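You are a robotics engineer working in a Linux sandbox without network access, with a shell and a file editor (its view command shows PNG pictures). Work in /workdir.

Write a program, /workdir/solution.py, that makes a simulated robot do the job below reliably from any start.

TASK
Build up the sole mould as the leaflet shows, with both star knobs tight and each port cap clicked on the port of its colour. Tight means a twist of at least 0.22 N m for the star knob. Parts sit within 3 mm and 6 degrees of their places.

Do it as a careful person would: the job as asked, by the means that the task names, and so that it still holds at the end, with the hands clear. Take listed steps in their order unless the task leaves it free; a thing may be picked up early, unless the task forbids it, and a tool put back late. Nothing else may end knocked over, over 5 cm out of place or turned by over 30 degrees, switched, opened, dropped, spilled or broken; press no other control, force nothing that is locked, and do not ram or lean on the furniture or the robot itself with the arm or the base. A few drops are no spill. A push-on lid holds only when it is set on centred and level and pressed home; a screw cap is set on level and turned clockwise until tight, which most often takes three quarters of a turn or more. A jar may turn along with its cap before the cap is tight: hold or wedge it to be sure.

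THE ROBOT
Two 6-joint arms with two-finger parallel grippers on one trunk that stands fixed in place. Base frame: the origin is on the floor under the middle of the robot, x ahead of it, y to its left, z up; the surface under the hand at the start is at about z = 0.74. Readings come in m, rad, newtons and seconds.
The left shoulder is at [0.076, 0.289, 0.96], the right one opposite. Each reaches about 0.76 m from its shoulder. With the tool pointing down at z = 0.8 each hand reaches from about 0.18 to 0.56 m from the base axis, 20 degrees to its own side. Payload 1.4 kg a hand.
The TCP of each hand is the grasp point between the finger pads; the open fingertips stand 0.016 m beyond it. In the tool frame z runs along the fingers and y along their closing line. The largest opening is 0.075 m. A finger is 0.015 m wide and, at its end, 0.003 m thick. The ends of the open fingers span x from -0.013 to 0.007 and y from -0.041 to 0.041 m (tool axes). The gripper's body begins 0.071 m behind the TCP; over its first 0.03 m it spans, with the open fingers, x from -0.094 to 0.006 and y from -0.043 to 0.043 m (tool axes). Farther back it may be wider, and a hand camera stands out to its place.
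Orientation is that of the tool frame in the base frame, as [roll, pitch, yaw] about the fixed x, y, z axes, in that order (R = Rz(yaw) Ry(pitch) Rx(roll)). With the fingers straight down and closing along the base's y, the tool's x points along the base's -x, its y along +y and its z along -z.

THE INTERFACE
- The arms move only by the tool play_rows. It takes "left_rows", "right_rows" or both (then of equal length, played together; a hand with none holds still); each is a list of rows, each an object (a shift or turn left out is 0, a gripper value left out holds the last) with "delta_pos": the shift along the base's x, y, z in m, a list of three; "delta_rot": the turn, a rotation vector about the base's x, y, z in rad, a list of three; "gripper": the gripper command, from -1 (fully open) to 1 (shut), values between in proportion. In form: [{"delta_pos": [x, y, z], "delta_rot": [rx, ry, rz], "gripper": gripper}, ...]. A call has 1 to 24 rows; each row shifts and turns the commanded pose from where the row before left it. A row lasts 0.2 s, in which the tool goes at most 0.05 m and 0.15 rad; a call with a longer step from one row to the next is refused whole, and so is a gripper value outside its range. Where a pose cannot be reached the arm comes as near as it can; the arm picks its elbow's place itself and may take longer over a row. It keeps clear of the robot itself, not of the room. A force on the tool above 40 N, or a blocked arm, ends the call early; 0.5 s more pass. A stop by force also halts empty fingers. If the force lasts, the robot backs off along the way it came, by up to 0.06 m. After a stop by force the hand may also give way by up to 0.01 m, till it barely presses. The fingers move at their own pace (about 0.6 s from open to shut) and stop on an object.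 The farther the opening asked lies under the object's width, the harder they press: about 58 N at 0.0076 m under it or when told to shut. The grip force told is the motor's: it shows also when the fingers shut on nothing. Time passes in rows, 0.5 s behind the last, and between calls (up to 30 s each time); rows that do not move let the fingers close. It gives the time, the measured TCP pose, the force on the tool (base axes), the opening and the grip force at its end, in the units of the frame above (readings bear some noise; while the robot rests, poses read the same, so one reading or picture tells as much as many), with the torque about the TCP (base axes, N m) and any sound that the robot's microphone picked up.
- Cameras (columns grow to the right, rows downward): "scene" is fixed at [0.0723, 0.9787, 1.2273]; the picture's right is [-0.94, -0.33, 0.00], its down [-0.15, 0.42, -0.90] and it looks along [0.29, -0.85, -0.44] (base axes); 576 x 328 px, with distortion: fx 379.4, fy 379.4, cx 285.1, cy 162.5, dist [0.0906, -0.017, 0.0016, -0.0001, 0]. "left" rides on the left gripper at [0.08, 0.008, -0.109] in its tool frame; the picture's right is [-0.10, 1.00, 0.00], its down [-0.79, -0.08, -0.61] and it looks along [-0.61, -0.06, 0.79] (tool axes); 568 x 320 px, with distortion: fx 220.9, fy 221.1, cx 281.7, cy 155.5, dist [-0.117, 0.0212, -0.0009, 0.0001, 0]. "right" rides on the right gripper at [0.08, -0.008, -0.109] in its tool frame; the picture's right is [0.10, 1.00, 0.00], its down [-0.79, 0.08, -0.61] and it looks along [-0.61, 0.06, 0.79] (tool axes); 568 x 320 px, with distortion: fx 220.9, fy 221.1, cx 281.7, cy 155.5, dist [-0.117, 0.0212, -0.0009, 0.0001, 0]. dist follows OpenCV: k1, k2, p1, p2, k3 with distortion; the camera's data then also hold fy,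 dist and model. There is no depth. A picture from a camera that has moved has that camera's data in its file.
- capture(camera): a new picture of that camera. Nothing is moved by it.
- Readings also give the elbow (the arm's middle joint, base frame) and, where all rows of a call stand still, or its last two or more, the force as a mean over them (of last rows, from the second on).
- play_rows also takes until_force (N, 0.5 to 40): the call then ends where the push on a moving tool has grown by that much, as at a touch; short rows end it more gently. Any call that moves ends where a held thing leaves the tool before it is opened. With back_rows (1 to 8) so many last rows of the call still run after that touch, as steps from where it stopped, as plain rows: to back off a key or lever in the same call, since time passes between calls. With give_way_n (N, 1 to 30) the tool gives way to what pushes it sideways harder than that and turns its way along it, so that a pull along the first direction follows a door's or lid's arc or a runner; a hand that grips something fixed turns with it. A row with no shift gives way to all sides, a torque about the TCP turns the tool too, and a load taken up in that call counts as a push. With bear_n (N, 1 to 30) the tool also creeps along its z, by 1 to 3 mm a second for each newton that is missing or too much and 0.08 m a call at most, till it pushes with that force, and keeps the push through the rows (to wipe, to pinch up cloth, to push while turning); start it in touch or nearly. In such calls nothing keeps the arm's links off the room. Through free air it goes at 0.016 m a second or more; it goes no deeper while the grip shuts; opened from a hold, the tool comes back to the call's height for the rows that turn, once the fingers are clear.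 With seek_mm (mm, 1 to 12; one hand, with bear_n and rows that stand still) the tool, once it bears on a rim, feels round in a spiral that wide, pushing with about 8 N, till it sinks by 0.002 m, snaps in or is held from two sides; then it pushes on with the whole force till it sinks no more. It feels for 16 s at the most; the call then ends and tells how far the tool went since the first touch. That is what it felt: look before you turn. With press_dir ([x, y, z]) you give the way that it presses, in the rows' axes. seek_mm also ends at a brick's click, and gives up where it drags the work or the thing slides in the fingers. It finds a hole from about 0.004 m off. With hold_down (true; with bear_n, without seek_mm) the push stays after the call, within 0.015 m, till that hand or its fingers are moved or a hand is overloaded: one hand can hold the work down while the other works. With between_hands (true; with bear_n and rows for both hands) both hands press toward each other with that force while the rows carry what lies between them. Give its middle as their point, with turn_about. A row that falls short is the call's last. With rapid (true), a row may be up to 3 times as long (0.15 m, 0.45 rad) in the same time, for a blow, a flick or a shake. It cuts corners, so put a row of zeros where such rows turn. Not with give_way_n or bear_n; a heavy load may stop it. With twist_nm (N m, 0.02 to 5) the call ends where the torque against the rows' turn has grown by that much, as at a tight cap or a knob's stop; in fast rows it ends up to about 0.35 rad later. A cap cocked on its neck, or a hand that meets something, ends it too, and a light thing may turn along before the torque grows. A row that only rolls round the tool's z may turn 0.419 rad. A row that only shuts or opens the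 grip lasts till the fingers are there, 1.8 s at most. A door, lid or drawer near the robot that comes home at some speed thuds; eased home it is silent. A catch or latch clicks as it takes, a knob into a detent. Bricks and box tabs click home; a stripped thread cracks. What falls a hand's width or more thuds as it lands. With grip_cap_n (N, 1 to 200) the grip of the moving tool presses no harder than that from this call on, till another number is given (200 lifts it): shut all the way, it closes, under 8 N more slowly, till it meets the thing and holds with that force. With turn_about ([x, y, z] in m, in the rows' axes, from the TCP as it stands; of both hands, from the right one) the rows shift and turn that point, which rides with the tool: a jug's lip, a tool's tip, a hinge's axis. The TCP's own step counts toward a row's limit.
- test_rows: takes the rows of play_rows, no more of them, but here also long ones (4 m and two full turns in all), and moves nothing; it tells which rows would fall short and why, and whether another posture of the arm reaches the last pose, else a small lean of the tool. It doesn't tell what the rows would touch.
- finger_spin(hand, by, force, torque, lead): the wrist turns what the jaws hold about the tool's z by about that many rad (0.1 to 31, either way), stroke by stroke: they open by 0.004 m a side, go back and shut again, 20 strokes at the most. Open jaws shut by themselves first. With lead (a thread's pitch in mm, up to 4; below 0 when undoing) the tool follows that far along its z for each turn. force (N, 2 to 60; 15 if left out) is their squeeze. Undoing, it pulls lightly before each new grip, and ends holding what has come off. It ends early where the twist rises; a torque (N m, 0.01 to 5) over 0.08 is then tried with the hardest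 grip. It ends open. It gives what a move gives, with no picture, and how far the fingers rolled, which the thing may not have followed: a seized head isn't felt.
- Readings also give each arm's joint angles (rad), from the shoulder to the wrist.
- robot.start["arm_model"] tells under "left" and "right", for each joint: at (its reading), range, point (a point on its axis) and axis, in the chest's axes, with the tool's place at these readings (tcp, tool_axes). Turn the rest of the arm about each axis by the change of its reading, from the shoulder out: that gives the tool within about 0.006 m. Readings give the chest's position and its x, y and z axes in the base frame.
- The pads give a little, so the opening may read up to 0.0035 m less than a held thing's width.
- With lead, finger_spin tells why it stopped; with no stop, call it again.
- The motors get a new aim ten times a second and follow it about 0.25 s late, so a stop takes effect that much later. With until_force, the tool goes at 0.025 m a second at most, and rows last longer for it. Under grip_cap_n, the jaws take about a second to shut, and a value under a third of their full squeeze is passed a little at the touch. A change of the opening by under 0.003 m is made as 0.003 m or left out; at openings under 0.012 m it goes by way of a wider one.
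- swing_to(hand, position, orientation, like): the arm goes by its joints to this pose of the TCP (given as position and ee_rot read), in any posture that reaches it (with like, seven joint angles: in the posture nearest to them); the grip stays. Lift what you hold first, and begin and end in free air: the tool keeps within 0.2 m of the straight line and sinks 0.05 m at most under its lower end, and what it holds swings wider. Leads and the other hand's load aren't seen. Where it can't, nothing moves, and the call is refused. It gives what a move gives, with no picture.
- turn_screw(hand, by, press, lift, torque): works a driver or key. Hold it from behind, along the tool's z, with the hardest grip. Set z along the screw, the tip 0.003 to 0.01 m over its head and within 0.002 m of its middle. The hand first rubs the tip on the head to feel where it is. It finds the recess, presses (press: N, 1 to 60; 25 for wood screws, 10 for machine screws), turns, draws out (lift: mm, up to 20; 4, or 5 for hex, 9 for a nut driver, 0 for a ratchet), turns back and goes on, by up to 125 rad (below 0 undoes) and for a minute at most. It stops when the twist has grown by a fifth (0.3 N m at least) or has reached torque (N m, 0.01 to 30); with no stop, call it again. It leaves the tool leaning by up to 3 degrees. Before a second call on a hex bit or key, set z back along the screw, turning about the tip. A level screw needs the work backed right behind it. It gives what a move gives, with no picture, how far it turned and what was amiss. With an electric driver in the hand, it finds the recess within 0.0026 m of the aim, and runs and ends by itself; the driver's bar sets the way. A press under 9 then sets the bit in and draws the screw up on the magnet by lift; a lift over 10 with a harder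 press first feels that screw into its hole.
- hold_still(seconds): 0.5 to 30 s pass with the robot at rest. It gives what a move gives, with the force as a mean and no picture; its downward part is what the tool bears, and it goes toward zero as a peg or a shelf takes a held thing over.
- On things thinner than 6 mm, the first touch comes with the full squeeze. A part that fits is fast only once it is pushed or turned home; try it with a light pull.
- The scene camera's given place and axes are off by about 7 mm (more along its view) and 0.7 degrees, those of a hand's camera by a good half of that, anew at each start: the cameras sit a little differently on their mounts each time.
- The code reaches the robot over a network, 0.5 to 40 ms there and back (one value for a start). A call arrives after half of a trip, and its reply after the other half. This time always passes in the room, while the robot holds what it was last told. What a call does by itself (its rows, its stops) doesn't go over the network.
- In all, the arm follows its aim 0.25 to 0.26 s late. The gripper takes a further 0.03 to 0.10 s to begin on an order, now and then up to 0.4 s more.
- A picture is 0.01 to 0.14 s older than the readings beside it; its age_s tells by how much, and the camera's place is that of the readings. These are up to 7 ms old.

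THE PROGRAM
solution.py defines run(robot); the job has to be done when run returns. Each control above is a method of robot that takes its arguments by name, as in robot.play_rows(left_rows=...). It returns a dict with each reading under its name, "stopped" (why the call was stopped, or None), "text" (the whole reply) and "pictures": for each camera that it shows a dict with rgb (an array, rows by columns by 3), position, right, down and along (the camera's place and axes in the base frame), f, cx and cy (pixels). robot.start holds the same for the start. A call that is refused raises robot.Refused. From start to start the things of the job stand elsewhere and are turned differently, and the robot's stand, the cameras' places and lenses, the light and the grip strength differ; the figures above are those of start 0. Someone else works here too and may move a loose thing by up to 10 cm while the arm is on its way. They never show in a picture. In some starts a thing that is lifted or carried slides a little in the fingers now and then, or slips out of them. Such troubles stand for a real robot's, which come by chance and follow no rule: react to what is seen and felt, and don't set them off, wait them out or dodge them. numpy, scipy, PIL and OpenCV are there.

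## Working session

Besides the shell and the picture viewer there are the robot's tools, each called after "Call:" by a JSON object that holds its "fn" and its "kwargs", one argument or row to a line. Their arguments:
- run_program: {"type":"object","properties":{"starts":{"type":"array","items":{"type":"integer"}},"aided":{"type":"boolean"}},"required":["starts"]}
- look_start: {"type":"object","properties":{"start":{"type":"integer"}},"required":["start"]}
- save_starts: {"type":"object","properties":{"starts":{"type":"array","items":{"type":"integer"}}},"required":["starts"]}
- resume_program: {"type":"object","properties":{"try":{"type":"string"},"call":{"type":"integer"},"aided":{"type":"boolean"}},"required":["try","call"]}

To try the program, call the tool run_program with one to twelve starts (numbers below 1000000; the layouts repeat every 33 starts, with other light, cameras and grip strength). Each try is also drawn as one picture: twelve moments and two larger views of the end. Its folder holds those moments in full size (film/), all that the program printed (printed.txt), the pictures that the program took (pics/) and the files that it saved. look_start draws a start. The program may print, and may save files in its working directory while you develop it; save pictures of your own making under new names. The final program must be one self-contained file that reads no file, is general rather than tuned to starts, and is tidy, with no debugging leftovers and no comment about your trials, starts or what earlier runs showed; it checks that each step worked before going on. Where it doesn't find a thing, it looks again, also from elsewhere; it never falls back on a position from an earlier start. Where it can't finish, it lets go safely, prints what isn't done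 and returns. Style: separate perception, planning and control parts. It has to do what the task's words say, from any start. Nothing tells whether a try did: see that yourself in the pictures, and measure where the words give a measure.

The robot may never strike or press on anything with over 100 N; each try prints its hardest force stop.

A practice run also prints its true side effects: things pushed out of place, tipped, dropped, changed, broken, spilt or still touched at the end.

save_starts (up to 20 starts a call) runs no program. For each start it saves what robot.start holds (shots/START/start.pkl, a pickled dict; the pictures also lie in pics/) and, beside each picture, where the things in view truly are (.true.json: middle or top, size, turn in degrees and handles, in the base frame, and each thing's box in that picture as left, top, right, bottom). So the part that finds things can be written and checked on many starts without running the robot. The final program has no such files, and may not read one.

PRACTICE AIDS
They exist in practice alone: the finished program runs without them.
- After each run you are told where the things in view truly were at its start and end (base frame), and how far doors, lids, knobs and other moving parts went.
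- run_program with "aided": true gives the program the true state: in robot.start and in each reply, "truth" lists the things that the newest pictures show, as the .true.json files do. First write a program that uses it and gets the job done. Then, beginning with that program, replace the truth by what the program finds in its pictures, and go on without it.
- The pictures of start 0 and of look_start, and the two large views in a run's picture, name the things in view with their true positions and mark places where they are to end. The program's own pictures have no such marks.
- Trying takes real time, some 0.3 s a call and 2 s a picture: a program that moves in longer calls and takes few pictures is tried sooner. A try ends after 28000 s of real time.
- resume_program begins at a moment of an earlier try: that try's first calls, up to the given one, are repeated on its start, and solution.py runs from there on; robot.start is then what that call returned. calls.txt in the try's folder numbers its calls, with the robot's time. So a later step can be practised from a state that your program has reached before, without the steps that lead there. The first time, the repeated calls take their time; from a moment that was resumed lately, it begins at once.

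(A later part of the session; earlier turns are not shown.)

```bash
cd /workdir && cat src/b_robot.py src/g_control.py
```

```text
# ======================================================================================
# Models
# ======================================================================================

class Shape:
    """A rigid body: solids for clearance and occlusion, edges for fitting. Built in mm."""

    def __init__(self):
        self.solids = Solids([])
        self.corners = []
        self.edges = np.zeros((0, 13))      # point, tangent, both face normals, crease shows
        self.barrels = []                   # x, y, radius, bottom, top of round sides

    def solid(self, corners):
        self.corners.append(np.array(corners) * MM)
        self.solids += Solids([hull(self.corners[-1])])
        return self

    def edge(self, points, tangents, one, other, crease):
        n = len(points)
        faces = [np.broadcast_to(f, (n, 3)) for f in (one, other)]
        self.edges = np.vstack([self.edges, np.c_[points * MM, tangents, *faces, np.full(n, crease)]])
        return self

    def rim(self, outline, z, step, up=1, crease=True, closed=True):
        """The edge of a level face; the outline runs anticlockwise round the material."""
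        points, tangents = along(np.c_[outline, np.full(len(outline), z)], step, closed)
        return self.edge(points, tangents, (0, 0, up), np.cross(tangents, (0, 0, 1)), crease)

    def hole(self, x, y, radius, z, up=1):
        return self.rim(circle(x, y, radius * 1.035, 12)[::-1], z, 99, up)

    def block(self, outline, bottom, top):
        return self.solid([(*p, z) for p in outline for z in (bottom, top)])

    def prism(self, outline, bottom, top, step, crease=True):
        self.rim(outline, top, step, 1, crease).rim(outline, bottom, step, -1, crease)
        return self.block(outline, bottom, top)

    def cylinder(self, radius, bottom, top, lower=(0, 0), upper=(0, 0), x=0, y=0):
        """A cylinder whose ends may be chamfered, each by a width and a height."""
        profile = [(0, bottom), (radius - lower[0], bottom), (radius, bottom + lower[1]),
                   (radius, top - upper[1]), (radius - upper[0], top), (0, top)]
        profile = np.array(list(dict.fromkeys(profile)), float)
        normals, ring = unit(np.diff(profile, axis=0))[:, ::-1] * (1, -1), circle(0, 0, 1, 8 + 2 * int(radius))
        for (r, z), *faces in zip(profile[1:-1], normals, normals[1:]):
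            self.edge(np.c_[r * ring + (x, y), z + 0 * ring[:, 0]], np.c_[ring[:, ::-1] * (-1, 1), 0 * ring[:, 0]],
                      *(np.c_[out * ring, up + 0 * ring[:, 0]] for out, up in faces), False)
        self.barrels.append(np.array([x, y, radius, bottom + lower[1], top - upper[1]]) * MM)
        return self.solid([(*p, z) for r, z in profile[1:-1] for p in circle(x, y, r, 10)])

    def outline(self, eye):
        """Points and tangents of the edges that an eye, given in the body's frame, can see."""
        e = self.edges
        one, other = (((eye - e[:, :3]) * e[:, k:k + 3]).sum(1) > 0 for k in (6, 9))
        rows = [e[(one != other) | (one & other & (e[:, 12] > 0)), :6]]
        for x, y, radius, bottom, top in self.barrels:
            away = eye[:2] - (x, y)
            if norm(away) > 1.5 * radius:
                n = max(1, int((top - bottom) / (3 * MM)))
                for side in (-1, 1):
                    a = np.arctan2(away[1], away[0]) + side * np.arccos(radius / norm(away))
                    rows.append([(x + radius * np.cos(a), y + radius * np.sin(a),
                                  bottom + (top - bottom) * (k + .5) / n, 0, 0, 1) for k in range(n)])
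        rows = np.vstack(rows)
        rows = rows[~self.solids.placed(np.eye(4), -0.5 * MM).hide(rows[:, :3], eye)]
        return rows[:, :3], rows[:, 3:]


# Sections of a finger in the tool frame: z, back x, front x, thickness (mm).
FINGER = np.array([(15.7, -4.4, 6.5, 2.8), (8.2, -11.4, 6.9, 4.2), (0, -18.4, 7, 5.5), (-10, -27, 7, 7.6),
                   (-20, -37, 7.3, 10.7), (-32, -49, 7.3, 15.9), (-45, -63, 7, 21.7), (-57, -97, 7, 24.4),
                   (-71, -97, 7, 24.4)])
PALM = box(-94, 8, -50, 50), -105, -66
OPEN = 75 * MM


def gripper_shape(width):
    """Fingers and palm at an opening, with the finger edges that the hand's camera sees."""
    shape, half = Shape(), width / MM / 2
    for side in (-1, 1):
        for a, b in ((0, 3), (3, 6), (6, 7), (7, 8)):
            shape.solid([(x, side * (half + t), z) for z, back, front, thick in FINGER[[a, b]]
                         for x in (back, front) for t in (0, thick)])
        outer = [(6.9, 3.1, 14), (6.8, 4.6, 6), (7.2, 5.8, -2), (6.5, 7.6, -10), (7.4, 10.7, -20),
                 (7.3, 15.9, -32), (7, 21.7, -45)]
        inner = [(2.7, 0, 15.8), (-4.4, 0, 15.7), (-11.4, 0, 8.2), (-18.4, 0, -.1), (-24.1, 0, -11.4)]
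        for line in (outer, inner, [(6.8, .6, 15.4), (6.9, 2.5, 15.4)]):
            points = (np.array(line) + (0, half, 0)) * (1, side, 1)
            shape.edge(*along(points, 3, False), (1, 0, 0), (1, 0, 0), True)
    return shape.block(*PALM)


@functools.lru_cache(32)
def gripper_skin(width):
    """Points on the fingers, the palm, the wrist and the camera, dense enough to test clearance with."""
    points, body = [], box(-97, 10, -46, 46)
    for z in (15.7, 12, 8, 4, 0, -5, -10, -16, -23, -30, -37, -45, -51, -57, -68):
        back, front, thick = (np.interp(-z, -FINGER[:, 0], FINGER[:, k]) for k in (1, 2, 3))
        corners = [(back, 0), (front, 0), (front, thick), (back, thick * (1 if z < -50 else .6))]
        section = np.vstack([corners, along(corners, 14)[0]]) + (0, width / MM / 2)
        points += [(x, side * y, z) for x, y in section for side in (-1, 1)]
    points += [(x, y, -66) for x in np.linspace(-98, 10, 10) for y in np.linspace(-45, 45, 9)]
    points += [(*p, z) for p in np.vstack([body, along(body, 16)[0]]) for z in (-85, -105)]
    points += [(*p, z) for p in circle(-44, 0, 40, 14) for z in (-130, -160, -190)]
    points += [(x, y, z) for x, z in ((72, -112), (80, -106), (89, -100), (97, -109), (105, -120), (86, -136), (50, -116),
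                                      (30, -116)) for y in (-22, -11, 0, 11, 22)]
    return np.array(points) * MM


class Linkage:
    """The nominal kinematics of one arm, in six joint angles."""
    AXES = (2, 1, 1, 1, 0, 2)
    LINKS = [shift(), shift(.02), shift(z=.264), shift(-.06, 0, .245), shift(z=.0741), shift()]
    TOOL = shift(.0444, 0, .1662)
    MASSES = ((1, (0, 0, .13), 1.2), (2, (-.05, 0, .13), 1.), (3, (0, 0, .04), .45),
              (4, (0, 0, .02), .4), (5, (0, 0, .07), .7))
    LOW = np.array([-1.9, -1.1, .58, -1.5, -1.3, -2.02])
    HIGH = np.array([1.9, 2., 2.85, 1.5, 1.3, 2.02])
    EASE = np.array([.3, .3, .5, .1, .3, .15])
    STRAIN = np.array([1, 1, 6, 1, 1, 1])
    BENT = .85      # the elbow's angle that leaves room for the arm's sag

    def __init__(self, hand, chest):
        self.origin = np.array(chest) + (.06, .3 if hand == 'left' else -.3, 0)

    def frames(self, q):
        """The frame of every joint, then that of the tool."""
        frames = [shift(*self.origin)]
        for link, axis, angle in zip(self.LINKS, self.AXES, q):
            frames.append(frames[-1] @ link @ turn(axis, angle))
        return frames[1:] + [frames[-1] @ self.TOOL]

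    def twists(self, frames):
        """What each joint's turning does, as columns in the base frame."""
        axes = np.array([F[:3, a] for F, a in zip(frames, self.AXES)])
        return np.c_[np.cross([F[:3, 3] for F in frames[:6]], axes), axes].T

    def gravity(self, q, load):
        """The joint torques that the arm's weight and a load at the TCP cause."""
        frames = self.frames(q)
        twists, torque = self.twists(frames), np.zeros(6)
        for k, centre, mass in self.MASSES + ((6, (0, 0, 0), load),):
            x, y, _ = apply(frames[k], centre)
            torque[:k + 1] += np.array([0, 0, -1, -y, x, 0]) @ twists[:, :k + 1] * 9.81 * mass
        return torque

    def angles(self, T):
        """Joint angles for one tool pose or a stack of them, limits aside; NaN out of reach."""
        R = T[..., :3, :3]
        x, y, z = np.moveaxis(T[..., :3, 3] - R @ self.TOOL[:3, 3] - self.origin, -1, 0)
        q0 = np.arctan2(y, x)
        radial = np.cos(q0)[..., None] * R[..., 0, :] + np.sin(q0)[..., None] * R[..., 1, :]
        across = np.cos(q0)[..., None] * R[..., 1, :] - np.sin(q0)[..., None] * R[..., 0, :]
        pitch = np.arctan2(radial[..., 2], R[..., 2, 2]) % (2 * np.pi)
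        upper, fore, wrist = self.LINKS[2][2, 3], self.LINKS[3][:3, 3], self.LINKS[4][2, 3]
        out = np.hypot(x, y) - self.LINKS[1][0, 3] - wrist * np.sin(pitch)
        up = z - wrist * np.cos(pitch)
        c = (out ** 2 + up ** 2 - upper ** 2 - fore @ fore) / (2 * upper * norm(fore))
        bend = np.arccos(np.where(abs(c) <= 1, c, np.nan))
        q1 = np.arctan2(out, up) - np.arctan2(norm(fore) * np.sin(bend), upper + norm(fore) * c)
        q2 = bend - np.arctan2(fore[0], fore[2])
        return np.stack([q0, q1, q2, pitch - q1 - q2, -np.arcsin(np.clip(across[..., 2], -1, 1)),
                         np.arctan2(across[..., 0], across[..., 1])], -1)

    def strain(self, q):
        """A cost for postures near a joint's limit or near full stretch; infinite beyond."""
        room = np.minimum(q - self.LOW, self.HIGH - q)
        cost = np.maximum(1 - room / self.EASE, 0) ** 2 @ self.STRAIN
        return np.where((room > 0).all(-1), cost, np.inf)

    def raised(self, q, lift):
        """A posture with the tool that much higher, drawn in and tilted where the arm needs it."""
        *_, wrist, _, _, T = self.frames(q)
        inward = unit((self.origin + (.22, 0, 0) - wrist[:3, 3]) * (1, 1, 0))
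        for pull in np.arange(0, .2, .005):
            higher = self.angles(shift(*inward * pull) @ shift(z=lift) @ T)
            if higher[2] > min(q[2], self.BENT) - 1e-6:
                return np.clip(higher, np.minimum(self.LOW, q), np.maximum(self.HIGH, q))
        return q


def tool_pose(position, yaw=0., tilt=0., roll=0.):
    """Fingers down, the camera towards the robot at yaw 0; tilt points them away from the camera."""
    return flat(*position, yaw) @ turn(1, np.pi - tilt) @ turn(0, roll)


PLATFORM = Shape().block(box(-150, 161, -460, 460), 800, 862).block(box(-150, 115, -365, 365), 862, 1060)


# ======================================================================================
# Control
# ======================================================================================

class Blocked(Trouble):
    """A move through free air was stopped."""


def read_pose(reply, hand):
    return pose(Rotation.from_euler('xyz', reply[hand + '_ee_rot']).as_matrix(), reply[hand + '_position'])


def picture_pose(picture):
    left, _, right = np.linalg.svd(np.array([picture['right'], picture['down'], picture['along']], float).T)
    return pose(left @ right, picture['position'])


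class Arm:
    """Moves one arm in the calibrated frame.

    In free air, rows are worked out from the readings, which takes up the sag. In touch with the work
    the joints serve as springs: the arm keeps count of its aim, and the aim's lead over the readings
    both sets and tells the forces.
    """
    STIFFNESS = np.array([80., 80., 80., 10., 10., 10.])     # N m per rad
    STIRS = np.c_[circle(0, 0, 3, 8)[[0, 4, 2, 6, 1, 5, 3, 7]], np.zeros(8)]     # pushes to and fro, N

    def __init__(self, robot, hand, calibration):
        self.robot, self.hand, self.calibration = robot, hand, calibration
        self.linkage, self.reply = calibration.linkages[hand], robot.start
        self.load, self.held_width, self.aim, self.snapped = 0., None, None, False

    def note(self, *words):
        self.robot.note(*words)

    @property
    def posture(self):
        return self.linkage.angles(read_pose(self.reply, self.hand))

    @property
    def tool(self):
        return self.calibration.tool(self.hand, self.posture, self.load)

    @property
    def width(self):
        return self.reply[self.hand + '_grip_width']

    @property
    def holds(self):
        return self.held_width is not None

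    def posture_for(self, T):
        q = self.calibration.angles(self.hand, T, self.load)
        if not np.isfinite(q).all():
            raise Trouble(f'out of reach for the {self.hand} arm')
        return q

    def play(self, steps, opening=None, **options):
        """Plays steps (shift, rotation vector) as rows. Tells why it stopped early, if it did."""
        rows = [{'delta_pos': (step[:3] / count).tolist(), 'delta_rot': (step[3:] / count).tolist()} for step in steps
                for count in [1 + int(max(norm(step[:3]) / .049, norm(step[3:]) / .148))] for _ in range(count)]
        if opening is not None:
            rows[0]['gripper'] = float(1 - 2 * min(opening, OPEN) / OPEN)
        for first in range(0, len(rows), 24):
            try:
                self.reply = self.robot.play_rows(**{self.hand + '_rows': rows[first:first + 24]}, **options)
            except self.robot.Refused as refusal:
                raise Trouble(f'a move was refused: {refusal}') from refusal
            self.snapped |= any(sound in self.reply['text'].partition('heard:')[2] for sound in ('snap', 'click'))
            if self.reply['stopped']:
                self.aim = None
            self.check_hold()
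            if self.reply['stopped']:
                return self.reply['stopped']
        return None

    def check_hold(self):
        if self.holds and (self.width < 2 * MM or 'left the tool' in (self.reply['stopped'] or '')):
            self.hold(None)
            raise Trouble('the part has slipped out')
        if self.holds and self.width < self.held_width - 5 * MM:
            self.hold(self.load)
            raise Trouble('the part has turned in the fingers')

    # ---- in free air -----------------------------------------------------------------------

    def follow(self, postures, pace=1., opening=None):
        """Goes along straight lines in joint space through some postures."""
        postures, self.aim = [self.posture, *postures], None
        fine = np.vstack([np.linspace(a, b, 2 + int(norm(b - a) / .05))[:-1] for a, b in zip(postures, postures[1:])] + [postures[-1]])
        moves = np.array(self.steps_between(fine))
        times = np.r_[0, np.cumsum(np.maximum(norm(moves[:, :3]) / .046, norm(moves[:, 3:]) / .14) / pace + 1e-9)]
        at = np.linspace(0, times[-1], 2 + int(times[-1]))
        stopped = self.play(self.steps_between(np.array([np.interp(at, times, column) for column in fine.T]).T), opening)
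        if stopped:
            raise Blocked(f'the {self.hand} arm was stopped: {stopped}')

    def steps_between(self, postures):
        poses = [self.linkage.frames(q)[-1] for q in postures]
        return [difference(b, a) for a, b in zip(poses, poses[1:])]

    def lift(self, height):
        self.follow([self.linkage.raised(self.posture, height)], .3)

    def line(self, T, stride=15 * MM):
        """Goes straight to a pose."""
        self.aim = None
        self.bear(T, stride=stride)
        self.aim = None

    def settle(self, T, tolerance=.5 * MM, tries=3):
        """Corrects the tool's place until it is near a pose; its height matters less. Gives the miss that is left."""
        misses = [np.inf, np.inf]
        for _ in range(tries + 1):
            miss = difference(T, self.tool)
            misses.append(norm(miss[:3] * (1, 1, .3)))
            stuck = misses[-1] > max(4 * MM, .8 * misses[-3])
            if misses[-1] < tolerance and norm(miss[3:]) < tolerance / .07 or stuck or len(misses) > tries + 2:
                break
            self.line(displaced(self.tool, .75 * miss))
        return misses[-1]

    # ---- in touch ----------------------------------------------------------------------------

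    def wound(self, T, force, at=None):
        """The aim that holds the tool at a pose while it exerts a force at a point."""
        q = self.posture_for(T)
        twists = self.linkage.twists(self.calibration.true_frames(self.hand, q, 0))
        return q + np.r_[force, np.cross(T[:3, 3] if at is None else at, force)] @ twists / self.STIFFNESS

    def bear(self, T, push=0., at=None, stride=3 * MM):
        """Moves the aim to a pose, and beyond it for a push; the push counts from when the arm was last free."""
        start, self.aim = self.posture if self.aim is None else self.aim, self.wound(T, (0, 0, -push), at)
        step, = self.steps_between([start, self.aim])
        count = 1 + int(max(norm(step[:3]) / stride, norm(step[3:]) / min(.08, 10 * stride)))
        return self.play([step / count] * count)

    def lower(self, T, at, force, floor=-np.inf):
        """Lowers the tool towards a pose, or to a floor above it. Gives the height that is left, measured at a point.

        While it sticks it pushes harder, up to the force that a function allows at that height.
        """
        point, push = apply(inv(T), at), 0
        height = apply(self.tool, point)[2] - at[2]
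        while height > floor + MM:
            stopped = self.bear(shift(z=max(height - 7 * MM, floor - MM, -3 * MM)) @ T, push, at)
            before, height = height, apply(self.tool, point)[2] - at[2]
            self.note(f'    lower {push:.0f} N', show(difference(self.tool @ shift(*point), T @ shift(*point))), stopped or self.exerts(at)[2].round(1))
            if stopped or before - height < MM and push >= force(height):
                break
            push += (2 + push / 4) * (before - height < MM)
        return height

    def stir(self, T, at, bias):
        """Lowers the tool to a pose while it pushes this way and that, so that no rim holds the work up.

        The pushes act at a point and lean towards a bias, which is the last of them. Where it sticks, it bears down harder.
        """
        point, ways = apply(inv(T), at), self.STIRS
        height, stalls = apply(self.tool, point)[2] - at[2], 0
        while height > MM and stalls < 4:
            drops, push = np.maximum(height - np.linspace(2, 10, len(ways)) * MM, -3 * MM), (0, 0, -2 * stalls)
            self.wind([self.wound(shift(z=z) @ T, bias + way + push, at + (0, 0, height)) for z, way in zip(drops, ways)])
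            before, height = height, apply(self.tool, point)[2] - at[2]
            stalls += before - height < 2.5 * MM
            self.note('    stir', show(difference(self.tool @ shift(*point), T @ shift(*point))), self.aim is not None and self.exerts(at)[:3].round(1))
        self.wind([self.wound(shift(z=height + z) @ T, force, at) for z, force in ((0, 1.5 * bias), (-2 * MM, bias), (-2 * MM, 0 * bias))])

    def rub(self, T, at):
        """Pushes this way and that at a point while it bears down lightly, so that the work drops off any small ledge."""
        self.wind([self.wound(shift(z=-2 * MM) @ T, way + (0, 0, -2), at) for way in (*self.STIRS, np.zeros(3))])

    def wind(self, aims):
        """Moves the aim through some postures, and dwells at each."""
        aims = [self.posture if self.aim is None else self.aim, *aims]
        self.aim = aims[-1]
        fine = [q for a, b in zip(aims, aims[1:]) for q in [*np.linspace(a, b, 3 + int(norm(b - a) / .2))[1:], b]]
        return self.play(self.steps_between([aims[0], *fine]))

    def sweep(self, poses, push=0., **options):
        """Moves the aim through some poses, one for each row."""
        aims = [self.posture if self.aim is None else self.aim] + [self.wound(T, (0, 0, -push)) for T in poses]
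        self.aim = aims[-1]
        return self.play(self.steps_between(aims), **options)

    def twist(self, poses, torque):
        """Turns clockwise through some poses until the torque has grown by so much. Gives the angle, and whether it has."""
        before = yaw_of(self.tool)
        stopped = self.sweep(poses, 1., twist_nm=torque)
        return (before - yaw_of(self.tool) + .5) % (2 * np.pi) - .5, 'torque' in (stopped or '')

    def is_held_down(self):
        """Whether the tool stays where it is under a light pull."""
        self.bear(self.tool)
        T = self.tool
        self.bear(shift(z=6 * MM) @ T, -2.)
        risen = self.tool[2, 3] - T[2, 3]
        self.note('    pull', risen * 1e3, self.exerts(T[:3, 3])[2], self.reply[self.hand + '_wrist_force'])
        self.bear(T)
        return risen < 3.5 * MM

    def exerts(self, at):
        """The force that the tool exerts, and its moment about a point."""
        twists = self.linkage.twists(self.calibration.true_frames(self.hand, self.posture, 0))
        return np.linalg.solve((adjoint(shift(*-at)) @ twists).T, self.STIFFNESS * (self.aim - self.posture))

    # ---- fingers and camera --------------------------------------------------------------------

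    def hold(self, mass):
        """Takes note of a part of that mass between the fingers, or of none."""
        self.held_width, self.load, self.aim = None if mass is None else self.width, mass or 0., None

    def open(self, width=OPEN):
        self.hold(None)
        self.play([np.zeros(6)], width)

    def close(self, force=60):
        self.play([np.zeros(6)], 0., grip_cap_n=force)
        return self.width

    def come_to_rest(self):
        """Waits until the readings stand still; the arm may still be moving when a call returns."""
        for _ in range(8):
            before = self.tool
            self.play([np.zeros(6)])
            if norm(difference(self.tool, before) * (1, 1, 1, .15, .15, .15)) < .5 * MM:
                break

    def look(self):
        self.come_to_rest()
        picture = self.robot.capture(camera=self.hand)['pictures'][self.hand]
        return View(picture, self.hand, self.posture, self.width, self.load)
```

```bash
cd /workdir && cat src/e_scene.py; cat a4.py
```

```text
# Ranges of log(red / green), log(blue / green) and log(green), all relative to the table's colour.
# A fourth range, where there is one, tells yellow from brown.
PAINTS = {
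    'metal': [(-.04, .08), (-.04, .08), (-1., .8)],
    'steel': [(-.04, .2), (-.27, .08), (-1.1, .5)],
    'brass': [(.04, .4), (-1.6, -.3), (-1.7, .5), (-3, -.2)],
    'slate': [(-.11, -.01), (.05, .17), (-1.3, -.4)],
    'black': [(-.06, .09), (-.06, .09), (-3, -.7)],
    'red': [(.65, 2.5), (-.5, .4), (-3, 0)],
    'blue': [(-2, -.35), (.33, 1.5), (-2, .2)],
    'wood': [(.12, .45), (-.42, -.12), (-1.5, .2)],
    'table': [(-.04, .04), (-.04, .04), (-.3, .3)],
    'paper': [(.02, .09), (-.12, -.025), (-.5, .4)],
}


def likeness(colours, paint):
    """How well colours, taken relative to the table's, match a paint: from 0 to 1."""
    red, green, blue = np.moveaxis(np.log(colours + .02), -1, 0)
    values = red - green, blue - green, green, 3 * red + 2 * blue - 5 * green
    return np.exp(-.5 * sum(((value - np.clip(value, low, high)) / min((high - low) / 4, .1)) ** 2
                            for value, (low, high) in zip(values, PAINTS[paint])))


def slots(colours):
    """How much a top view shows thin dark lines on a lighter ground: from 0 to 1."""
    grey = colours[..., 1]
    ground = cv2.morphologyEx(grey, cv2.MORPH_CLOSE, np.ones((3, 3)))
    return np.clip(6 * (1 - grey / (ground + .02)) - .4, 0, 1)


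def end_evidence(view, kind, T, blockers):
    """How clearly a picture shows the spotted and the plain end of a round part where pose T has them: 1 at best."""
    spotted, plain, radius = kind.ends
    evidence = 0
    for z, other, sign in ((spotted, plain, 1), (plain, spotted, -1)):
        points = apply(T, np.c_[np.vstack([circle(0, 0, 1.2, 4), circle(0, 0, radius, 12)]), np.full(16, z)] * MM)
        away = view.camera[:3, 3] - points[0]
        sharpness = np.sign(z - other) * (T[:3, 2] @ away) / norm(away) ** 2 * radius * MM * view.focal[0]
        if sharpness > 2 and view.shows(points, blockers).mean() > .85:
            colours = np.log(view.sample(view.rgb, view.project(points)[None])[0] + 12.)
            unlike = norm(colours[:4].mean(0) - np.median(colours[4:], 0))
            evidence += sign * np.clip(unlike / .3 - 1, -1, 1) * min(1, (sharpness - 2) / 2.5)
    return evidence


def rod_evidence(view, T, blockers):
    """How clearly a picture shows a smooth stripe where pose T has a lying pin, and none beyond its ends: 1 at best."""
    axis = apply(T, np.outer(np.arange(-18, 77, 1.25), (0, 0, MM)))
    across = unit(np.cross(T[:3, 2], view.camera[:3, 3] - axis))[:, None] * np.arange(-6.25, 6.3, 1.25)[:, None] * MM
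    grey = np.log(view.sample(view.rgb, view.project(axis[:, None] + across)).mean(2) + 12)
    lengthwise, crosswise = ((slope ** 2).mean(1).reshape(-1, 4).mean(1) for slope in np.gradient(grey))
    stripe = np.clip((crosswise - 3 * lengthwise) / (crosswise + lengthwise + .002), 0, 1)
    shown = view.shows(axis[2::4], blockers)
    inner = stripe[4:-4][shown[4:-4]]
    if len(inner) > 5:
        yield max(0, inner.mean() - max((stripe * shown)[:3].mean(), (stripe * shown)[-3:].mean()))


def barrel_is_broken(view, T):
    """Whether a picture shows a sharp step along a held pin in pose T; away from the fingers a true barrel is smooth."""
    eye = apply(inv(T), view.camera[:3, 3])
    margin = 6 + 5 * min(3, abs(eye[2] - 29 * MM) / norm(eye[:2]))
    axis = apply(T, np.outer(np.arange(margin, 58 - margin, .5), (0, 0, MM)))
    across = unit(np.cross(T[:3, 2], view.camera[:3, 3] - axis))[:, None] * np.linspace(-1.5, 1.5, 5)[:, None] * MM
    colours = np.log(view.sample(view.rgb, view.project(axis[:, None] + across)).mean(1) + 12)
    shown = view.shows(axis, view.blockers) & (norm(axis - view.tool[:3, 3]) > 18 * MM)
    return (norm(colours[4:] - colours[:-4]) * shown[4:] * shown[:-4]).max() > .4


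def grid_points(x0, x1, y0, y1, step, z=0.):
    return np.dstack(np.meshgrid(np.arange(x0, x1 + step / 2, step), np.arange(y0, y1 + step / 2, step), z)).reshape(-1, 3)


def outline_template(kind, yaw):
    """Points and weights that match the edge field and the paint of a part lying flat in a top view."""
    T = kind.resting(0, 0, 0, yaw, 0)
    points, tangents = kind.shape.outline(apply(inv(T), (0, 0, 1)))
    edges = np.c_[-doubled((tangents @ T[:3, :3].T)[:, :2]), np.zeros(len(points))] / len(points)
    return apply(T, np.vstack([points, kind.body])), np.vstack([edges, [(0, 0, .2 / len(kind.body))] * len(kind.body)])


def doubt_about(T, point, mm, degrees):
    """A doubt given in the base's axes about a point of a body, as the covariance of the body's twist."""
    A = adjoint(inv(T) @ shift(*apply(T, point)))
    return A @ spread(np.array(mm), np.array(degrees)) @ A.T


class Relief:
    """The height of some bodies above each place of the table."""
    CORNER, STEP, CELLS = np.array([-.2, -.8]), 2 * MM, (900, 600)

    def __init__(self, bodies):
        self.height = np.full(self.CELLS, TABLE, np.float32)
        for shape, T in bodies:
            for corners in shape.corners:
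                points = apply(T, corners)
                cells = np.clip((points[:, :2] - self.CORNER) / self.STEP, 0, np.array(self.CELLS[::-1]) - 1)
                low, high = cells.min(0).astype(int), cells.max(0).astype(int) + 2
                patch = self.height[low[1]:high[1], low[0]:high[0]]
                layer = np.zeros_like(patch)
                cv2.fillConvexPoly(layer, cv2.convexHull(np.int32((cells - low) * 16)), float(points[:, 2].max()), shift=4)
                np.maximum(patch, layer, out=patch)

    def widened(self, margin):
        n = 2 * round(abs(margin) / self.STEP) + 1
        wider = copy.copy(self)
        wider.height = (cv2.dilate if margin > 0 else cv2.erode)(self.height, cv2.getStructuringElement(cv2.MORPH_ELLIPSE, (n, n)))
        return wider

    def at(self, points):
        x, y = (np.clip((points[..., k] - self.CORNER[k]) / self.STEP + .5, 0, self.CELLS[1 - k] - 1).astype(np.int32)
                for k in (0, 1))
        return self.height[y, x]

    def clearance(self, poses, points):
        """For each pose, the least height of some points of that frame above the relief."""
        points = np.float32(np.c_[points, np.ones(len(points))])
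        least = [np.zeros(0)]
        for k in range(0, len(poses), 400):
            placed = (np.float32(poses[k:k + 400, :3]) @ points.T).transpose(0, 2, 1)
            least.append((placed[..., 2] - self.at(placed)).min(1))
        return np.concatenate(least)

    def bears(self, kind, T, margin):
        """Whether a part in that pose lies on the relief, neither in it nor above it, if its place may be off by a margin."""
        corners = apply(T, kind.corners)
        heights = self.at(corners + np.c_[circle(0, 0, margin, 8), np.zeros(8)][:, None])
        gap = corners[:, 2] - heights
        return gap.min() < kind.props[0] + 3 * MM and gap.max(0).min() > (-9 if kind.radius > .02 else -3) * MM

    def levels(self, points):
        """The heights under some points, the most frequent first, without the rare ones."""
        heights, counts = np.unique(self.at(points), return_counts=True)
        return [float(heights[k]) for k in np.argsort(-counts)[:3] if counts[k] > .04 * len(points)]


class Part:
    """One part of the mould. Its pose is None while it is not known; once seated it follows the base."""

    def __init__(self, kind):
        self.name, self.kind = kind, KINDS[kind]
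        self.pose = self.spot = self.seat = self.hand = self.grasp = None
        self.down = None        # the way of its weight in the tool frame when it was last seen held

    @property
    def loose(self):
        return self.pose is not None and self.seat is None and not self.hand

    @property
    def missing(self):
        return self.pose is None and self.seat is None and not self.hand

    def lay(self, T):
        self.pose, self.spot = T, apply(T, self.kind.middle)


class Probe:
    """Scores many places of a part at once against one picture, by its edges and its paint."""

    def __init__(self, view, kind, point, surroundings):
        self.view, self.kind, self.blockers = view, kind, view.blockers + surroundings
        reach = np.array(list(itertools.product((-1, 1), repeat=3))) * (kind.radius + .015)
        image, self.corner = view.crop(view.project(point + reach), 2)
        self.paint = np.float32(likeness(image / view.white, kind.paint))

    def scores(self, T, shifts):
        edges = Edges(self.view, self.kind.shape, T, self.blockers)
        body = apply(T, self.kind.body[::1 + len(self.kind.body) // 14])
        body = body[self.view.shows(body, self.blockers)]
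        if not len(body):
            return np.zeros(len(shifts))
        paint = View.sample(self.paint, self.view.project(body + shifts[:, None]) - self.corner).mean(1)
        return (edges.agreement(np.c_[shifts @ T[:3, :3], 0 * shifts], 1.2) - .2 * len(edges.points)) * paint


SLIDE = np.r_[np.full(3, 6 * MM), np.array([2, 8, 2]) * DEG]       # how far a part may slide in the fingers
Find = namedtuple('Find', 'score pose share paint contrast ends')


class Scene:
    """What is known of the table, and how that is read from the hand cameras' pictures."""
    REGION = (.14, .78, -.46, .8)

    def __init__(self, calibration, kinds):
        self.calibration, self.parts = calibration, [Part(kind) for kind in kinds]
        self.leaflet, self.table, self.whites = None, None, {}
        self.hints = {}     # by kind of part: places and yaws at which a closer look may find a missing one
        self.mishaps = []   # tool poses at which the present step has gone wrong
        self.voids = []     # places at which the fingers have closed on nothing

    @property
    def base(self):
        return self.calibration.mark('base')

    def pose_of(self, part):
        return part.pose if part.seat is None else self.base @ part.seat

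    def fixtures(self, but=None):
        marks = [(LANDMARKS[name], self.calibration.mark(name)) for name in self.calibration.marks]
        return marks + [(p.kind.shape, self.pose_of(p)) for p in self.parts if p.seat is not None and p is not but]

    def bodies(self, but=None):
        return self.fixtures(but) + [(p.kind.shape, p.pose) for p in self.parts if p.loose and p is not but]

    def relief(self, but=None):
        return Relief(self.bodies(but) + [(PLATFORM, np.eye(4))] + [(LEAFLET, self.leaflet)] * (self.leaflet is not None))

    def surroundings(self, point, radius, but=None):
        """The solids near a point that may hide something there."""
        pieces = []
        for shape, T in self.bodies(but):
            pieces += [planes @ inv(T) + (0, 0, 0, .3 * MM) for planes in shape.solids.pieces
                       if (planes @ np.r_[apply(inv(T), point), 1]).max() < radius + .05]
        return Solids(pieces)

    def locate(self, views):
        for view in views:
            self.calibration.locate(view)
            view.white = self.whites.get(view.hand)

    # ---- the landmarks, and the calibration that they give -----------------------------

    def calibrate(self, views):
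        """Finds the landmarks, and from them where the cameras truly were. Tells whether the mould base is in sight."""
        self.calibration.sightings.clear()
        self.locate(views)
        for hand in HANDS:
            self.sight_fingers([v for v in views if v.hand == hand])
        self.calibration.solve(2, robust=False)
        self.locate(views)
        if not self.find_base(views):
            return False
        self.whites = {hand: self.table_colour([v for v in views if v.hand == hand]) for hand in HANDS}
        self.locate(views)
        self.find_boards(views)
        for _ in range(3):
            del self.calibration.sightings[len(HANDS):]
            for view, name in itertools.product(views, LANDMARKS):
                fit = fit_pose([view], LANDMARKS[name], self.calibration.mark(name), spread(2, .5), reaches=(5, 3, 2, 1.5))
                if fit.hits > max(20, .4 * fit.edges):
                    self.calibration.add(view, name, fit)
            self.calibration.solve(3)
            self.locate(views)
        self.calibration.carry_on(0)
        self.find_leaflet(views)
        self.find_table(views)
        return True

    def sight_fingers(self, views):
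        """The fingers stay put in a hand's pictures, while all else changes."""
        view = copy.copy(views[0])
        view.rgb = np.sort([v.rgb for v in views], 0)[int(.8 * len(views))]
        shape, doubt = gripper_shape(view.width), self.calibration.doubt_of(view, 'fingers')
        T = search_pose([view], shape, view.tool, doubt, own_gripper=False)
        self.calibration.add(view, 'fingers', fit_pose([view], shape, T, doubt, own_gripper=False))

    @staticmethod
    def table_colour(views):
        colours = []
        for view in views:
            colour, quality = view.look_at(grid_points(.25, .65, -.35, .6, .01, TABLE)[None])
            colour = colour[quality > 0]
            if len(colour):
                colours.append(np.median(colour[colour[:, 1] >= np.percentile(colour[:, 1], 70)], 0))
        return np.median(colours, 0)

    @staticmethod
    def base_fits(view):
        """Good fits of the base that start from a red and a blue spot at the ports' distance."""
        red, green, blue = np.moveaxis(view.rgb.astype(float), 2, 0)
        spots = []
        for mask in ((red > 1.9 * green) & (red > 1.6 * blue) & (red > 60), (blue > 2 * red) & (blue > 1.4 * green) & (blue > 60)):
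            _, _, stats, middles = cv2.connectedComponentsWithStats(mask.astype(np.uint8))
            spots.append([m for m, area in zip(middles[1:], stats[1:, 4]) if 15 <= area <= 1500])
        for pair in itertools.product(*spots):
            a, b = view.on_plane(pair, TABLE + BASE_HEIGHT * MM)
            if abs(norm(b - a) / norm(np.subtract(*PORTS.values()) * MM) - 1) < .15:
                T = flat(*(a + b) / 2, np.arctan2(*(b - a)[1::-1])) @ shift(y=-PORTS['red'][1] * MM)
                T = search_pose([view], LANDMARKS['base'], T, spread(np.array([4, 4, 12]), np.array([3, 3, 1.5])))
                fit = fit_pose([view], LANDMARKS['base'], T, spread(20, 5), reaches=(6, 4, 3, 2, 1.5))
                if fit.hits > max(80, .75 * fit.edges):
                    yield fit

    def find_base(self, views):
        calibration, shape = self.calibration, LANDMARKS['base']
        fits = {view: fit for view in views for fit in self.base_fits(view)}
        if not fits:
            return False
        best = max(fits.values(), key=lambda fit: fit.hits).pose
        calibration.marks['base'] = flat(*best[:2, 3], TABLE + BASE_HEIGHT * MM, yaw_of(best))
        for view, fit in fits.items():
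            calibration.add(view, 'base', fit)
        calibration.solve(3, robust=False)
        calibration.solve(2)
        shown = {view: len(Edges(view, shape, self.base, view.blockers).points) for view in views if view not in fits}
< truncated lines 299-407 >
...sses = grid_points(-12, 12, -12, 12, 1.5) * MM, min(18 * DEG, 4 * MM / kind.radius), []
        shifts = shifts[norm(shifts) < 13.5 * MM]
        for level, prop, pitch in itertools.product(levels if views else [], kind.props, kind.rests):
            for a in kind.yaws(pitch, step) if yaw is None else yaw + np.add.outer((0, np.pi), (-step, 0, step)).ravel():
                T = kind.resting(*spot[:2], level + prop, a, pitch)
                score = sum(probe.scores(T, shifts) for probe in probes)
                T = shift(*shifts[score.argmax()]) @ T
                if ground.bears(kind, T, 6 * MM):
                    guesses.append((score.max(), pitch, T))
        guesses.sort(key=lambda guess: -guess[0])
        guesses = guesses[:2] + [g for g in guesses[2:] if kind.symmetry == 1 or g[1] not in (guesses[0][1], guesses[1][1])][:1]
        finds = [self.settle_fit(views, kind, T, surroundings, ground) for score, _, T in guesses if score > .6 * guesses[0][0] > 0]
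        if kind.ends:
            over = shift(*kind.middle) @ turn(1, np.pi) @ shift(*-kind.middle)
            finds += [self.settle_fit(views, kind, find.pose @ over, surroundings, ground) for find in finds[:1]]
        return max(finds, key=lambda find: find.score, default=None)

    @staticmethod
    def spots(top, kind, free):
        """Places, with yaws where they tell, at which a top view looks like a part of this kind."""
        like = top.mean(lambda colours: likeness(colours, kind.paint))[..., 0]
        if kind.slotted or kind.paint not in ('metal', 'steel'):
            marks = top.mean(slots)[..., 0] * like * free if kind.slotted else like * free
            size = .3 * kind.radius / top.step
            response = cv2.GaussianBlur(marks, (0, 0), size) - cv2.GaussianBlur(marks, (0, 0), 4 * size)
            peaks = top.peaks(response * free, 0 * response, 4 if kind.slotted else 6, .02)
            yield from ((T[:3, 3], None) for score, T in peaks if score > max(.07, .25 * peaks[0][0]))
        if kind.paint in ('metal', 'steel', 'slate'):
            if kind.paint == 'steel':
                channels = top.mean(lambda colours: np.log(colours[..., 1] + .05))
                stripe = grid_points(-.024, .024, -.004, .004, top.step)
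                weights = np.cos(stripe[:, 1:2] / .004 * np.pi)
                weights -= weights.mean()
                template, pitch = lambda yaw: (apply(turn(2, yaw), stripe), 6 * weights / len(stripe)), np.pi / 2
            else:
                channels = np.dstack([top.field * top.free[..., None], like])
                template, pitch = functools.partial(outline_template, kind), 0
            score, yaw = top.match(channels, template, kind.yaws(pitch, 2 * top.step / kind.radius))
            yield from ((T[:3, 3], yaw_of(T) if kind.symmetry else None)
                        for score, T in top.peaks(score * free, yaw, 5 if kind.paint == 'steel' else 3, .02) if score > .35)

    def top_views(self, views, region, ground):
        """A fine top view for the small parts and a coarse one for the large, without what is known there."""
        broad = ground.widened(-18 * MM).widened(18 * MM)
        tops = [TopView(views, region, TABLE + z * MM, step * MM, broad) for z, step in ((17, 2), (29, 3.5))]
        for top in tops:
            top.free = top.seen & self.on_table(top.points, 0)
            on_base = apply(inv(self.base), top.points)[..., :2] / MM
            top.mould = (abs(on_base) < (141, 81)).all(-1)
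            for port in PORTS.values():
                top.free &= norm(on_base - port) > 16
            steps = cv2.morphologyEx(ground.at(top.points), cv2.MORPH_GRADIENT, np.ones((7, 7))) > MM
            top.field = top.mean(lambda colours: edge_field(170 * colours, 1.2), 2)
            top.field *= (np.where(steps, .4, 1) * self.on_table(top.points, .012))[..., None]
        return tops

    def on_table(self, points, margin):
        inside = (points[..., :2] @ self.table[:, :2].T + self.table[:, 2]).max(-1) < -margin
        if self.leaflet is not None:
            x, y, _ = np.moveaxis(apply(inv(self.leaflet), points), -1, 0)
            inside &= (x < -margin) | (abs(y) > .225 + margin)
        return inside

    def find_table(self, views):
        top = TopView(views, self.REGION, TABLE, 5 * MM)
        bare = top.mean(lambda colours: likeness(colours, 'table'))[..., 0] > .5
        bare = cv2.morphologyEx(np.uint8(bare), cv2.MORPH_OPEN, np.ones((5, 5))) > 0
        marks = [apply(T, shape.corners[0]) for shape, T in self.fixtures()]
        self.table = hull(np.vstack([top.points[bare]] + marks)[:, :2])

    def rack_places(self, name):
        places = {'pin': [(*p, 0) for p in RACK_PINS], 'sprue': [(*RACK_SPRUE, RACK_HEIGHT - 8)]}.get(name, [])
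        return [self.calibration.mark('parts board') @ shift(*np.array(p) * MM) for p in places]

    def confirm(self, views, part, T, doubt):
        """Fits a part where it is expected."""
        point = apply(T, part.kind.middle)
        surroundings = self.surroundings(point, part.kind.radius, part)
        views = self.best_views(views, part.kind, point, surroundings)
        return self.judge(views, part.kind, fit_pose(views, part.kind.shape, T, doubt, surroundings), surroundings)

    @staticmethod
    def slides(part, view):
        """The twists about the point of contact by which a held part may be seen to have slid: along its weight, or any way if it is heavy."""
        kind, grasp = part.kind, part.grasp
        ray = unit(grasp.touch - (inv(view.tool) @ view.camera)[:3, 3])
        moves = [unit(way * (1, 0, 1)) * length * MM for way in (-view.tool[2, :3], part.down) for length in np.arange(-5, 25.1, 1.25)]
        moves = [move for move in moves if norm(np.cross(move, ray)) > max(1.5 * MM, .3 * norm(move))]
        moves += list(np.roll(grid_points(-7.5, 10, -10, 10, 1.25), -1, 1) * MM) if kind.mass or kind.symmetry > 1 else []
        pads = np.roll(grid_points(0, 15, -5, 5, 5), -1, 1) * MM
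        moves = [move for move in moves if kind.shape.solids.distance(apply(grasp.tool, pads - move)).min() < MM]
        turns = list(itertools.product((0,), (-2, 0, 2), (-2, 0, 2) if kind.symmetry == 1 else (0,)))
        return np.array([np.r_[move, np.array(angles) * DEG] for move in moves + [np.zeros(3)] for angles in turns])

    def in_hand(self, views, part, doubt):
        """Fits a part between the fingers, once as it was held and once as it may have slid. Poses are in the tool frame.

        The doubt is about the point of contact. The second find is None unless it is clearly the better one.
        """
        kind, contact, slides = part.kind, part.grasp.held @ part.grasp.contact, self.slides(part, views[0])
        A, back, views = adjoint(part.grasp.contact), inv(part.grasp.contact), [view.from_tool() for view in views]

        def broken(T):
            return part.name == 'pin' and all(barrel_is_broken(view, T) for view in views)

        steady = self.judge(views, kind, fit_pose(views, kind.shape, part.grasp.held, A @ doubt @ A.T), Solids([]))
        guesses, refuted = [], broken(steady.pose)
        for pitch, spin in itertools.product(np.arange(-18, 19, 6) * DEG if kind.symmetry == 1 else (0,),
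                                             kind.yaws(0, 9 * DEG) if kind.symmetry > 1 else (0,)):
            T = contact @ turn(1, pitch) @ back @ turn(2, spin)
            edges = [Edges(view, kind.shape, T, view.blockers) for view in views]
            twists = slides @ adjoint(inv(T) @ contact).T
            score = sum(e.agreement(twists, 1.5) for e in edges) / np.sqrt(sum(len(e.points) for e in edges) + 20)
            score -= (((slides + (0, 0, 0, 0, pitch, 0)) / SLIDE) ** 2).sum(1) / 10 * (not refuted)
            guesses += [(score[k], T @ from_twist(twists[k])) for k in np.argsort(-score)[:40]]
        T = next((T for _, T in sorted(guesses, key=lambda guess: -guess[0]) if not broken(T)), None)
        if T is None:
            return steady, None
        A = adjoint(inv(T) @ contact)
        slid = self.judge(views, kind, fit_pose(views, kind.shape, T, A @ spread(np.array([.8, .4, .8]), 1.5) @ A.T, reaches=(3, 2, 1.5)), Solids([]))
        better = slid.share > max(steady.share + (.08 if kind.mass else .2), .55) and slid.paint > .8 * steady.paint
        return steady, slid if better or refuted and slid.share > .4 else None

    def on_seat(self, views, part, seat, entry):
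        """Fits a part that stands on its seat, or up to the height of its entry, or cocked there. Gives the find and its height."""
        kind, seat = part.kind, self.base @ seat
        surroundings = self.surroundings(seat[:3, 3], kind.radius, part)

        def fitted(T, mm, degrees):
            fit = fit_pose(views, kind.shape, T, spread(np.array(mm), degrees), surroundings, (2, 1.5))
            return self.judge(views, kind, fit, surroundings)

        guesses = [shift(z=z) @ seat for z in np.arange(0, entry + 4 * MM, 2.5 * MM)]
        for z in np.arange(4 * MM, entry + 4 * MM, 10 * MM) if kind.symmetry == 1 else ():
            doubt = doubt_about(seat, kind.middle, (.7, .7, 3), np.array([1, 1, .1]) * .3 / kind.radius)
            guesses.append(search_pose(views, kind.shape, shift(z=z) @ seat, doubt, surroundings, (3, 2, 1.5)))
        finds = [fitted(T, (.4, .4, 1), .5) for T in guesses]
        find = max(finds, key=lambda find: find.share - .1 * (find is not finds[0]))
        if not kind.symmetry and find.share < .6 and max(find.paint for find in finds) > .4:
            cocked = [fitted(seat @ shift(z=entry - 3 * MM) @ turn(2, yaw) @ turn(1, sway / kind.radius), (1, 1, 2), 4)
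                      for yaw in np.arange(0, 360, 45) * DEG for sway in (2.3 * MM, 4.6 * MM)]
            find = max(cocked + [find], key=lambda other: other.share + .2 * (other is find))
        return find, (apply(find.pose, kind.middle) - apply(seat, kind.middle))[2]

    def gone(self, views):
        """The loose parts whose places these pictures show bare."""
        for part in self.parts:
            if part.loose:
                points, likes = apply(part.pose, part.kind.body), []
                for view in views:
                    if norm(view.camera[:3, 3] - points[0]) < .3 and view.shows(points, view.blockers).all():
                        if view.shows(points, self.surroundings(points.mean(0), .05, part)).mean() > .7:
                            likes.append(likeness(view.colours(view.project(points)), part.kind.paint).mean())
                if likes and max(likes) < .1:
                    yield part

    def taken(self, kind, T, but=None):
        """Whether something else is known to be there, or nothing at all."""
        points = apply(T, kind.body)
        if sum(norm(void - apply(T, kind.middle)) < kind.radius for void in self.voids) > 1:
            return True
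        others = [(p.kind, self.pose_of(p)) for p in self.parts if p is not but and not p.hand and self.pose_of(p) is not None]
        return any((other.shape.solids.placed(U).distance(points) < 0).mean() > .25
                   or (kind.shape.solids.placed(T).distance(apply(U, other.body)) < 0).mean() > .25 for other, U in others)

    def search(self, views, region=REGION, wanted=None):
        """Looks in some pictures for all parts whose place is not known, for the large ones first."""
        ground = Relief(self.fixtures())
        tops = self.top_views(views, region, ground)
        for name, kind in sorted(KINDS.items(), key=lambda item: -np.ptp(item[1].corners[:, :2])):
            missing = sorted((p for p in self.parts if p.name == name and p.missing), key=lambda p: p is wanted)
            if not missing:
                continue
            part, top, tried = missing[-1], tops[int(kind.radius > .05)], []
            self.cover(tops)
            self.assign(missing, [self.confirm(views, part, T, doubt_about(T, (0, 0, 0), (1.5, 1.5, .4), (1.5, 1.5, 1)))
                                  for T in self.rack_places(name)])
            for area in (~top.mould, top.mould):
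                for spot, yaw in self.spots(top, kind, top.free & area) if missing or part is wanted else []:
                    good = [f for _, f in tried if f and kind.accepts(f, .1) and not self.taken(kind, f.pose)]
                    if yaw is not None and len(good) >= len(missing):
                        break
                    if not any(norm((apply(f.pose, kind.middle) - spot)[:2]) < .012 for f in good):
                        tried.append((spot, self.examine(views, part, spot, yaw, ground)))
                self.assign(missing, [find for _, find in tried])
            tried.sort(key=lambda t: -t[1].share * t[1].paint if t[1] else -.15)
            self.hints[name] = [(apply(f.pose, kind.middle), yaw_of(f.pose)) if f and f.paint > .3 else (spot, None) for spot, f in tried
                                if (missing or f and kind.accepts(f, -.1)) and not (f and self.taken(kind, f.pose))][:5]

    def cover(self, tops):
        """Takes the places of the known parts out of the search."""
        for part, top in itertools.product(self.parts, tops):
            if part.loose:
                middle = apply(part.pose, part.kind.middle)
                near = top.free & (norm(top.points - middle) < part.kind.radius + .02)
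                top.free[near] = part.kind.shape.solids.placed(part.pose).distance(top.points[near] * (1, 1, 0) + middle * (0, 0, 1)) > 2 * MM

    def assign(self, missing, finds):
        """Gives the best finds to the missing parts of a kind, and takes those off the list."""
        for find in sorted(filter(None, finds), key=lambda find: -find.share * min(find.paint, .7) * (1 + find.contrast)):
            if missing and missing[0].kind.accepts(find) and not self.taken(missing[0].kind, find.pose):
                missing.pop().lay(find.pose)
from rt import *
import re
np.set_printoptions(precision=1,suppress=True)
for run in sorted(glob.glob('/workdir/runs/044_*')+glob.glob('/workdir/runs/036_*')):
    run=run.split('/')[-1]; snaps=sorted(int(f.split('snap')[1][:-4]) for f in glob.glob(f'runs/{run}/snap*.pkl'))
    log=open(f'runs/{run}/log.txt').read()
    for n,tag,name,V,T in kept(run):
        if tag!='seated' or KINDS[name].symmetry: continue
        m=re.search(rf'\[{n}\]   on seat \d (\S+) paint (\S+) .* height (\S+)',log)
        if float(m[1])>=.6: continue
        sc=snapscene(run,max(s for s in snaps if s<n)); step=min((s for s in STEPS if s.kind==name),key=lambda s:norm((sc.base@s.seat)[:2,3]-T[:2,3]))
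        part=min([p for p in sc.parts if p.name==name],key=lambda p:p.seat is not None); part.seat=None; part.lay(sc.base@step.seat)
        f,h=sc.on_seat(V,part,step.seat,step.entry)
        if lean_of(f.pose)>2.5*DEG or run=='044_start92': print(run,n,name,len(V),m.groups(),'->',f'{f.share:.2f} {f.paint:.2f} h{h*1e3:.1f} lean {lean_of(f.pose)/DEG:.0f}')
        else: print('.',end='')
```

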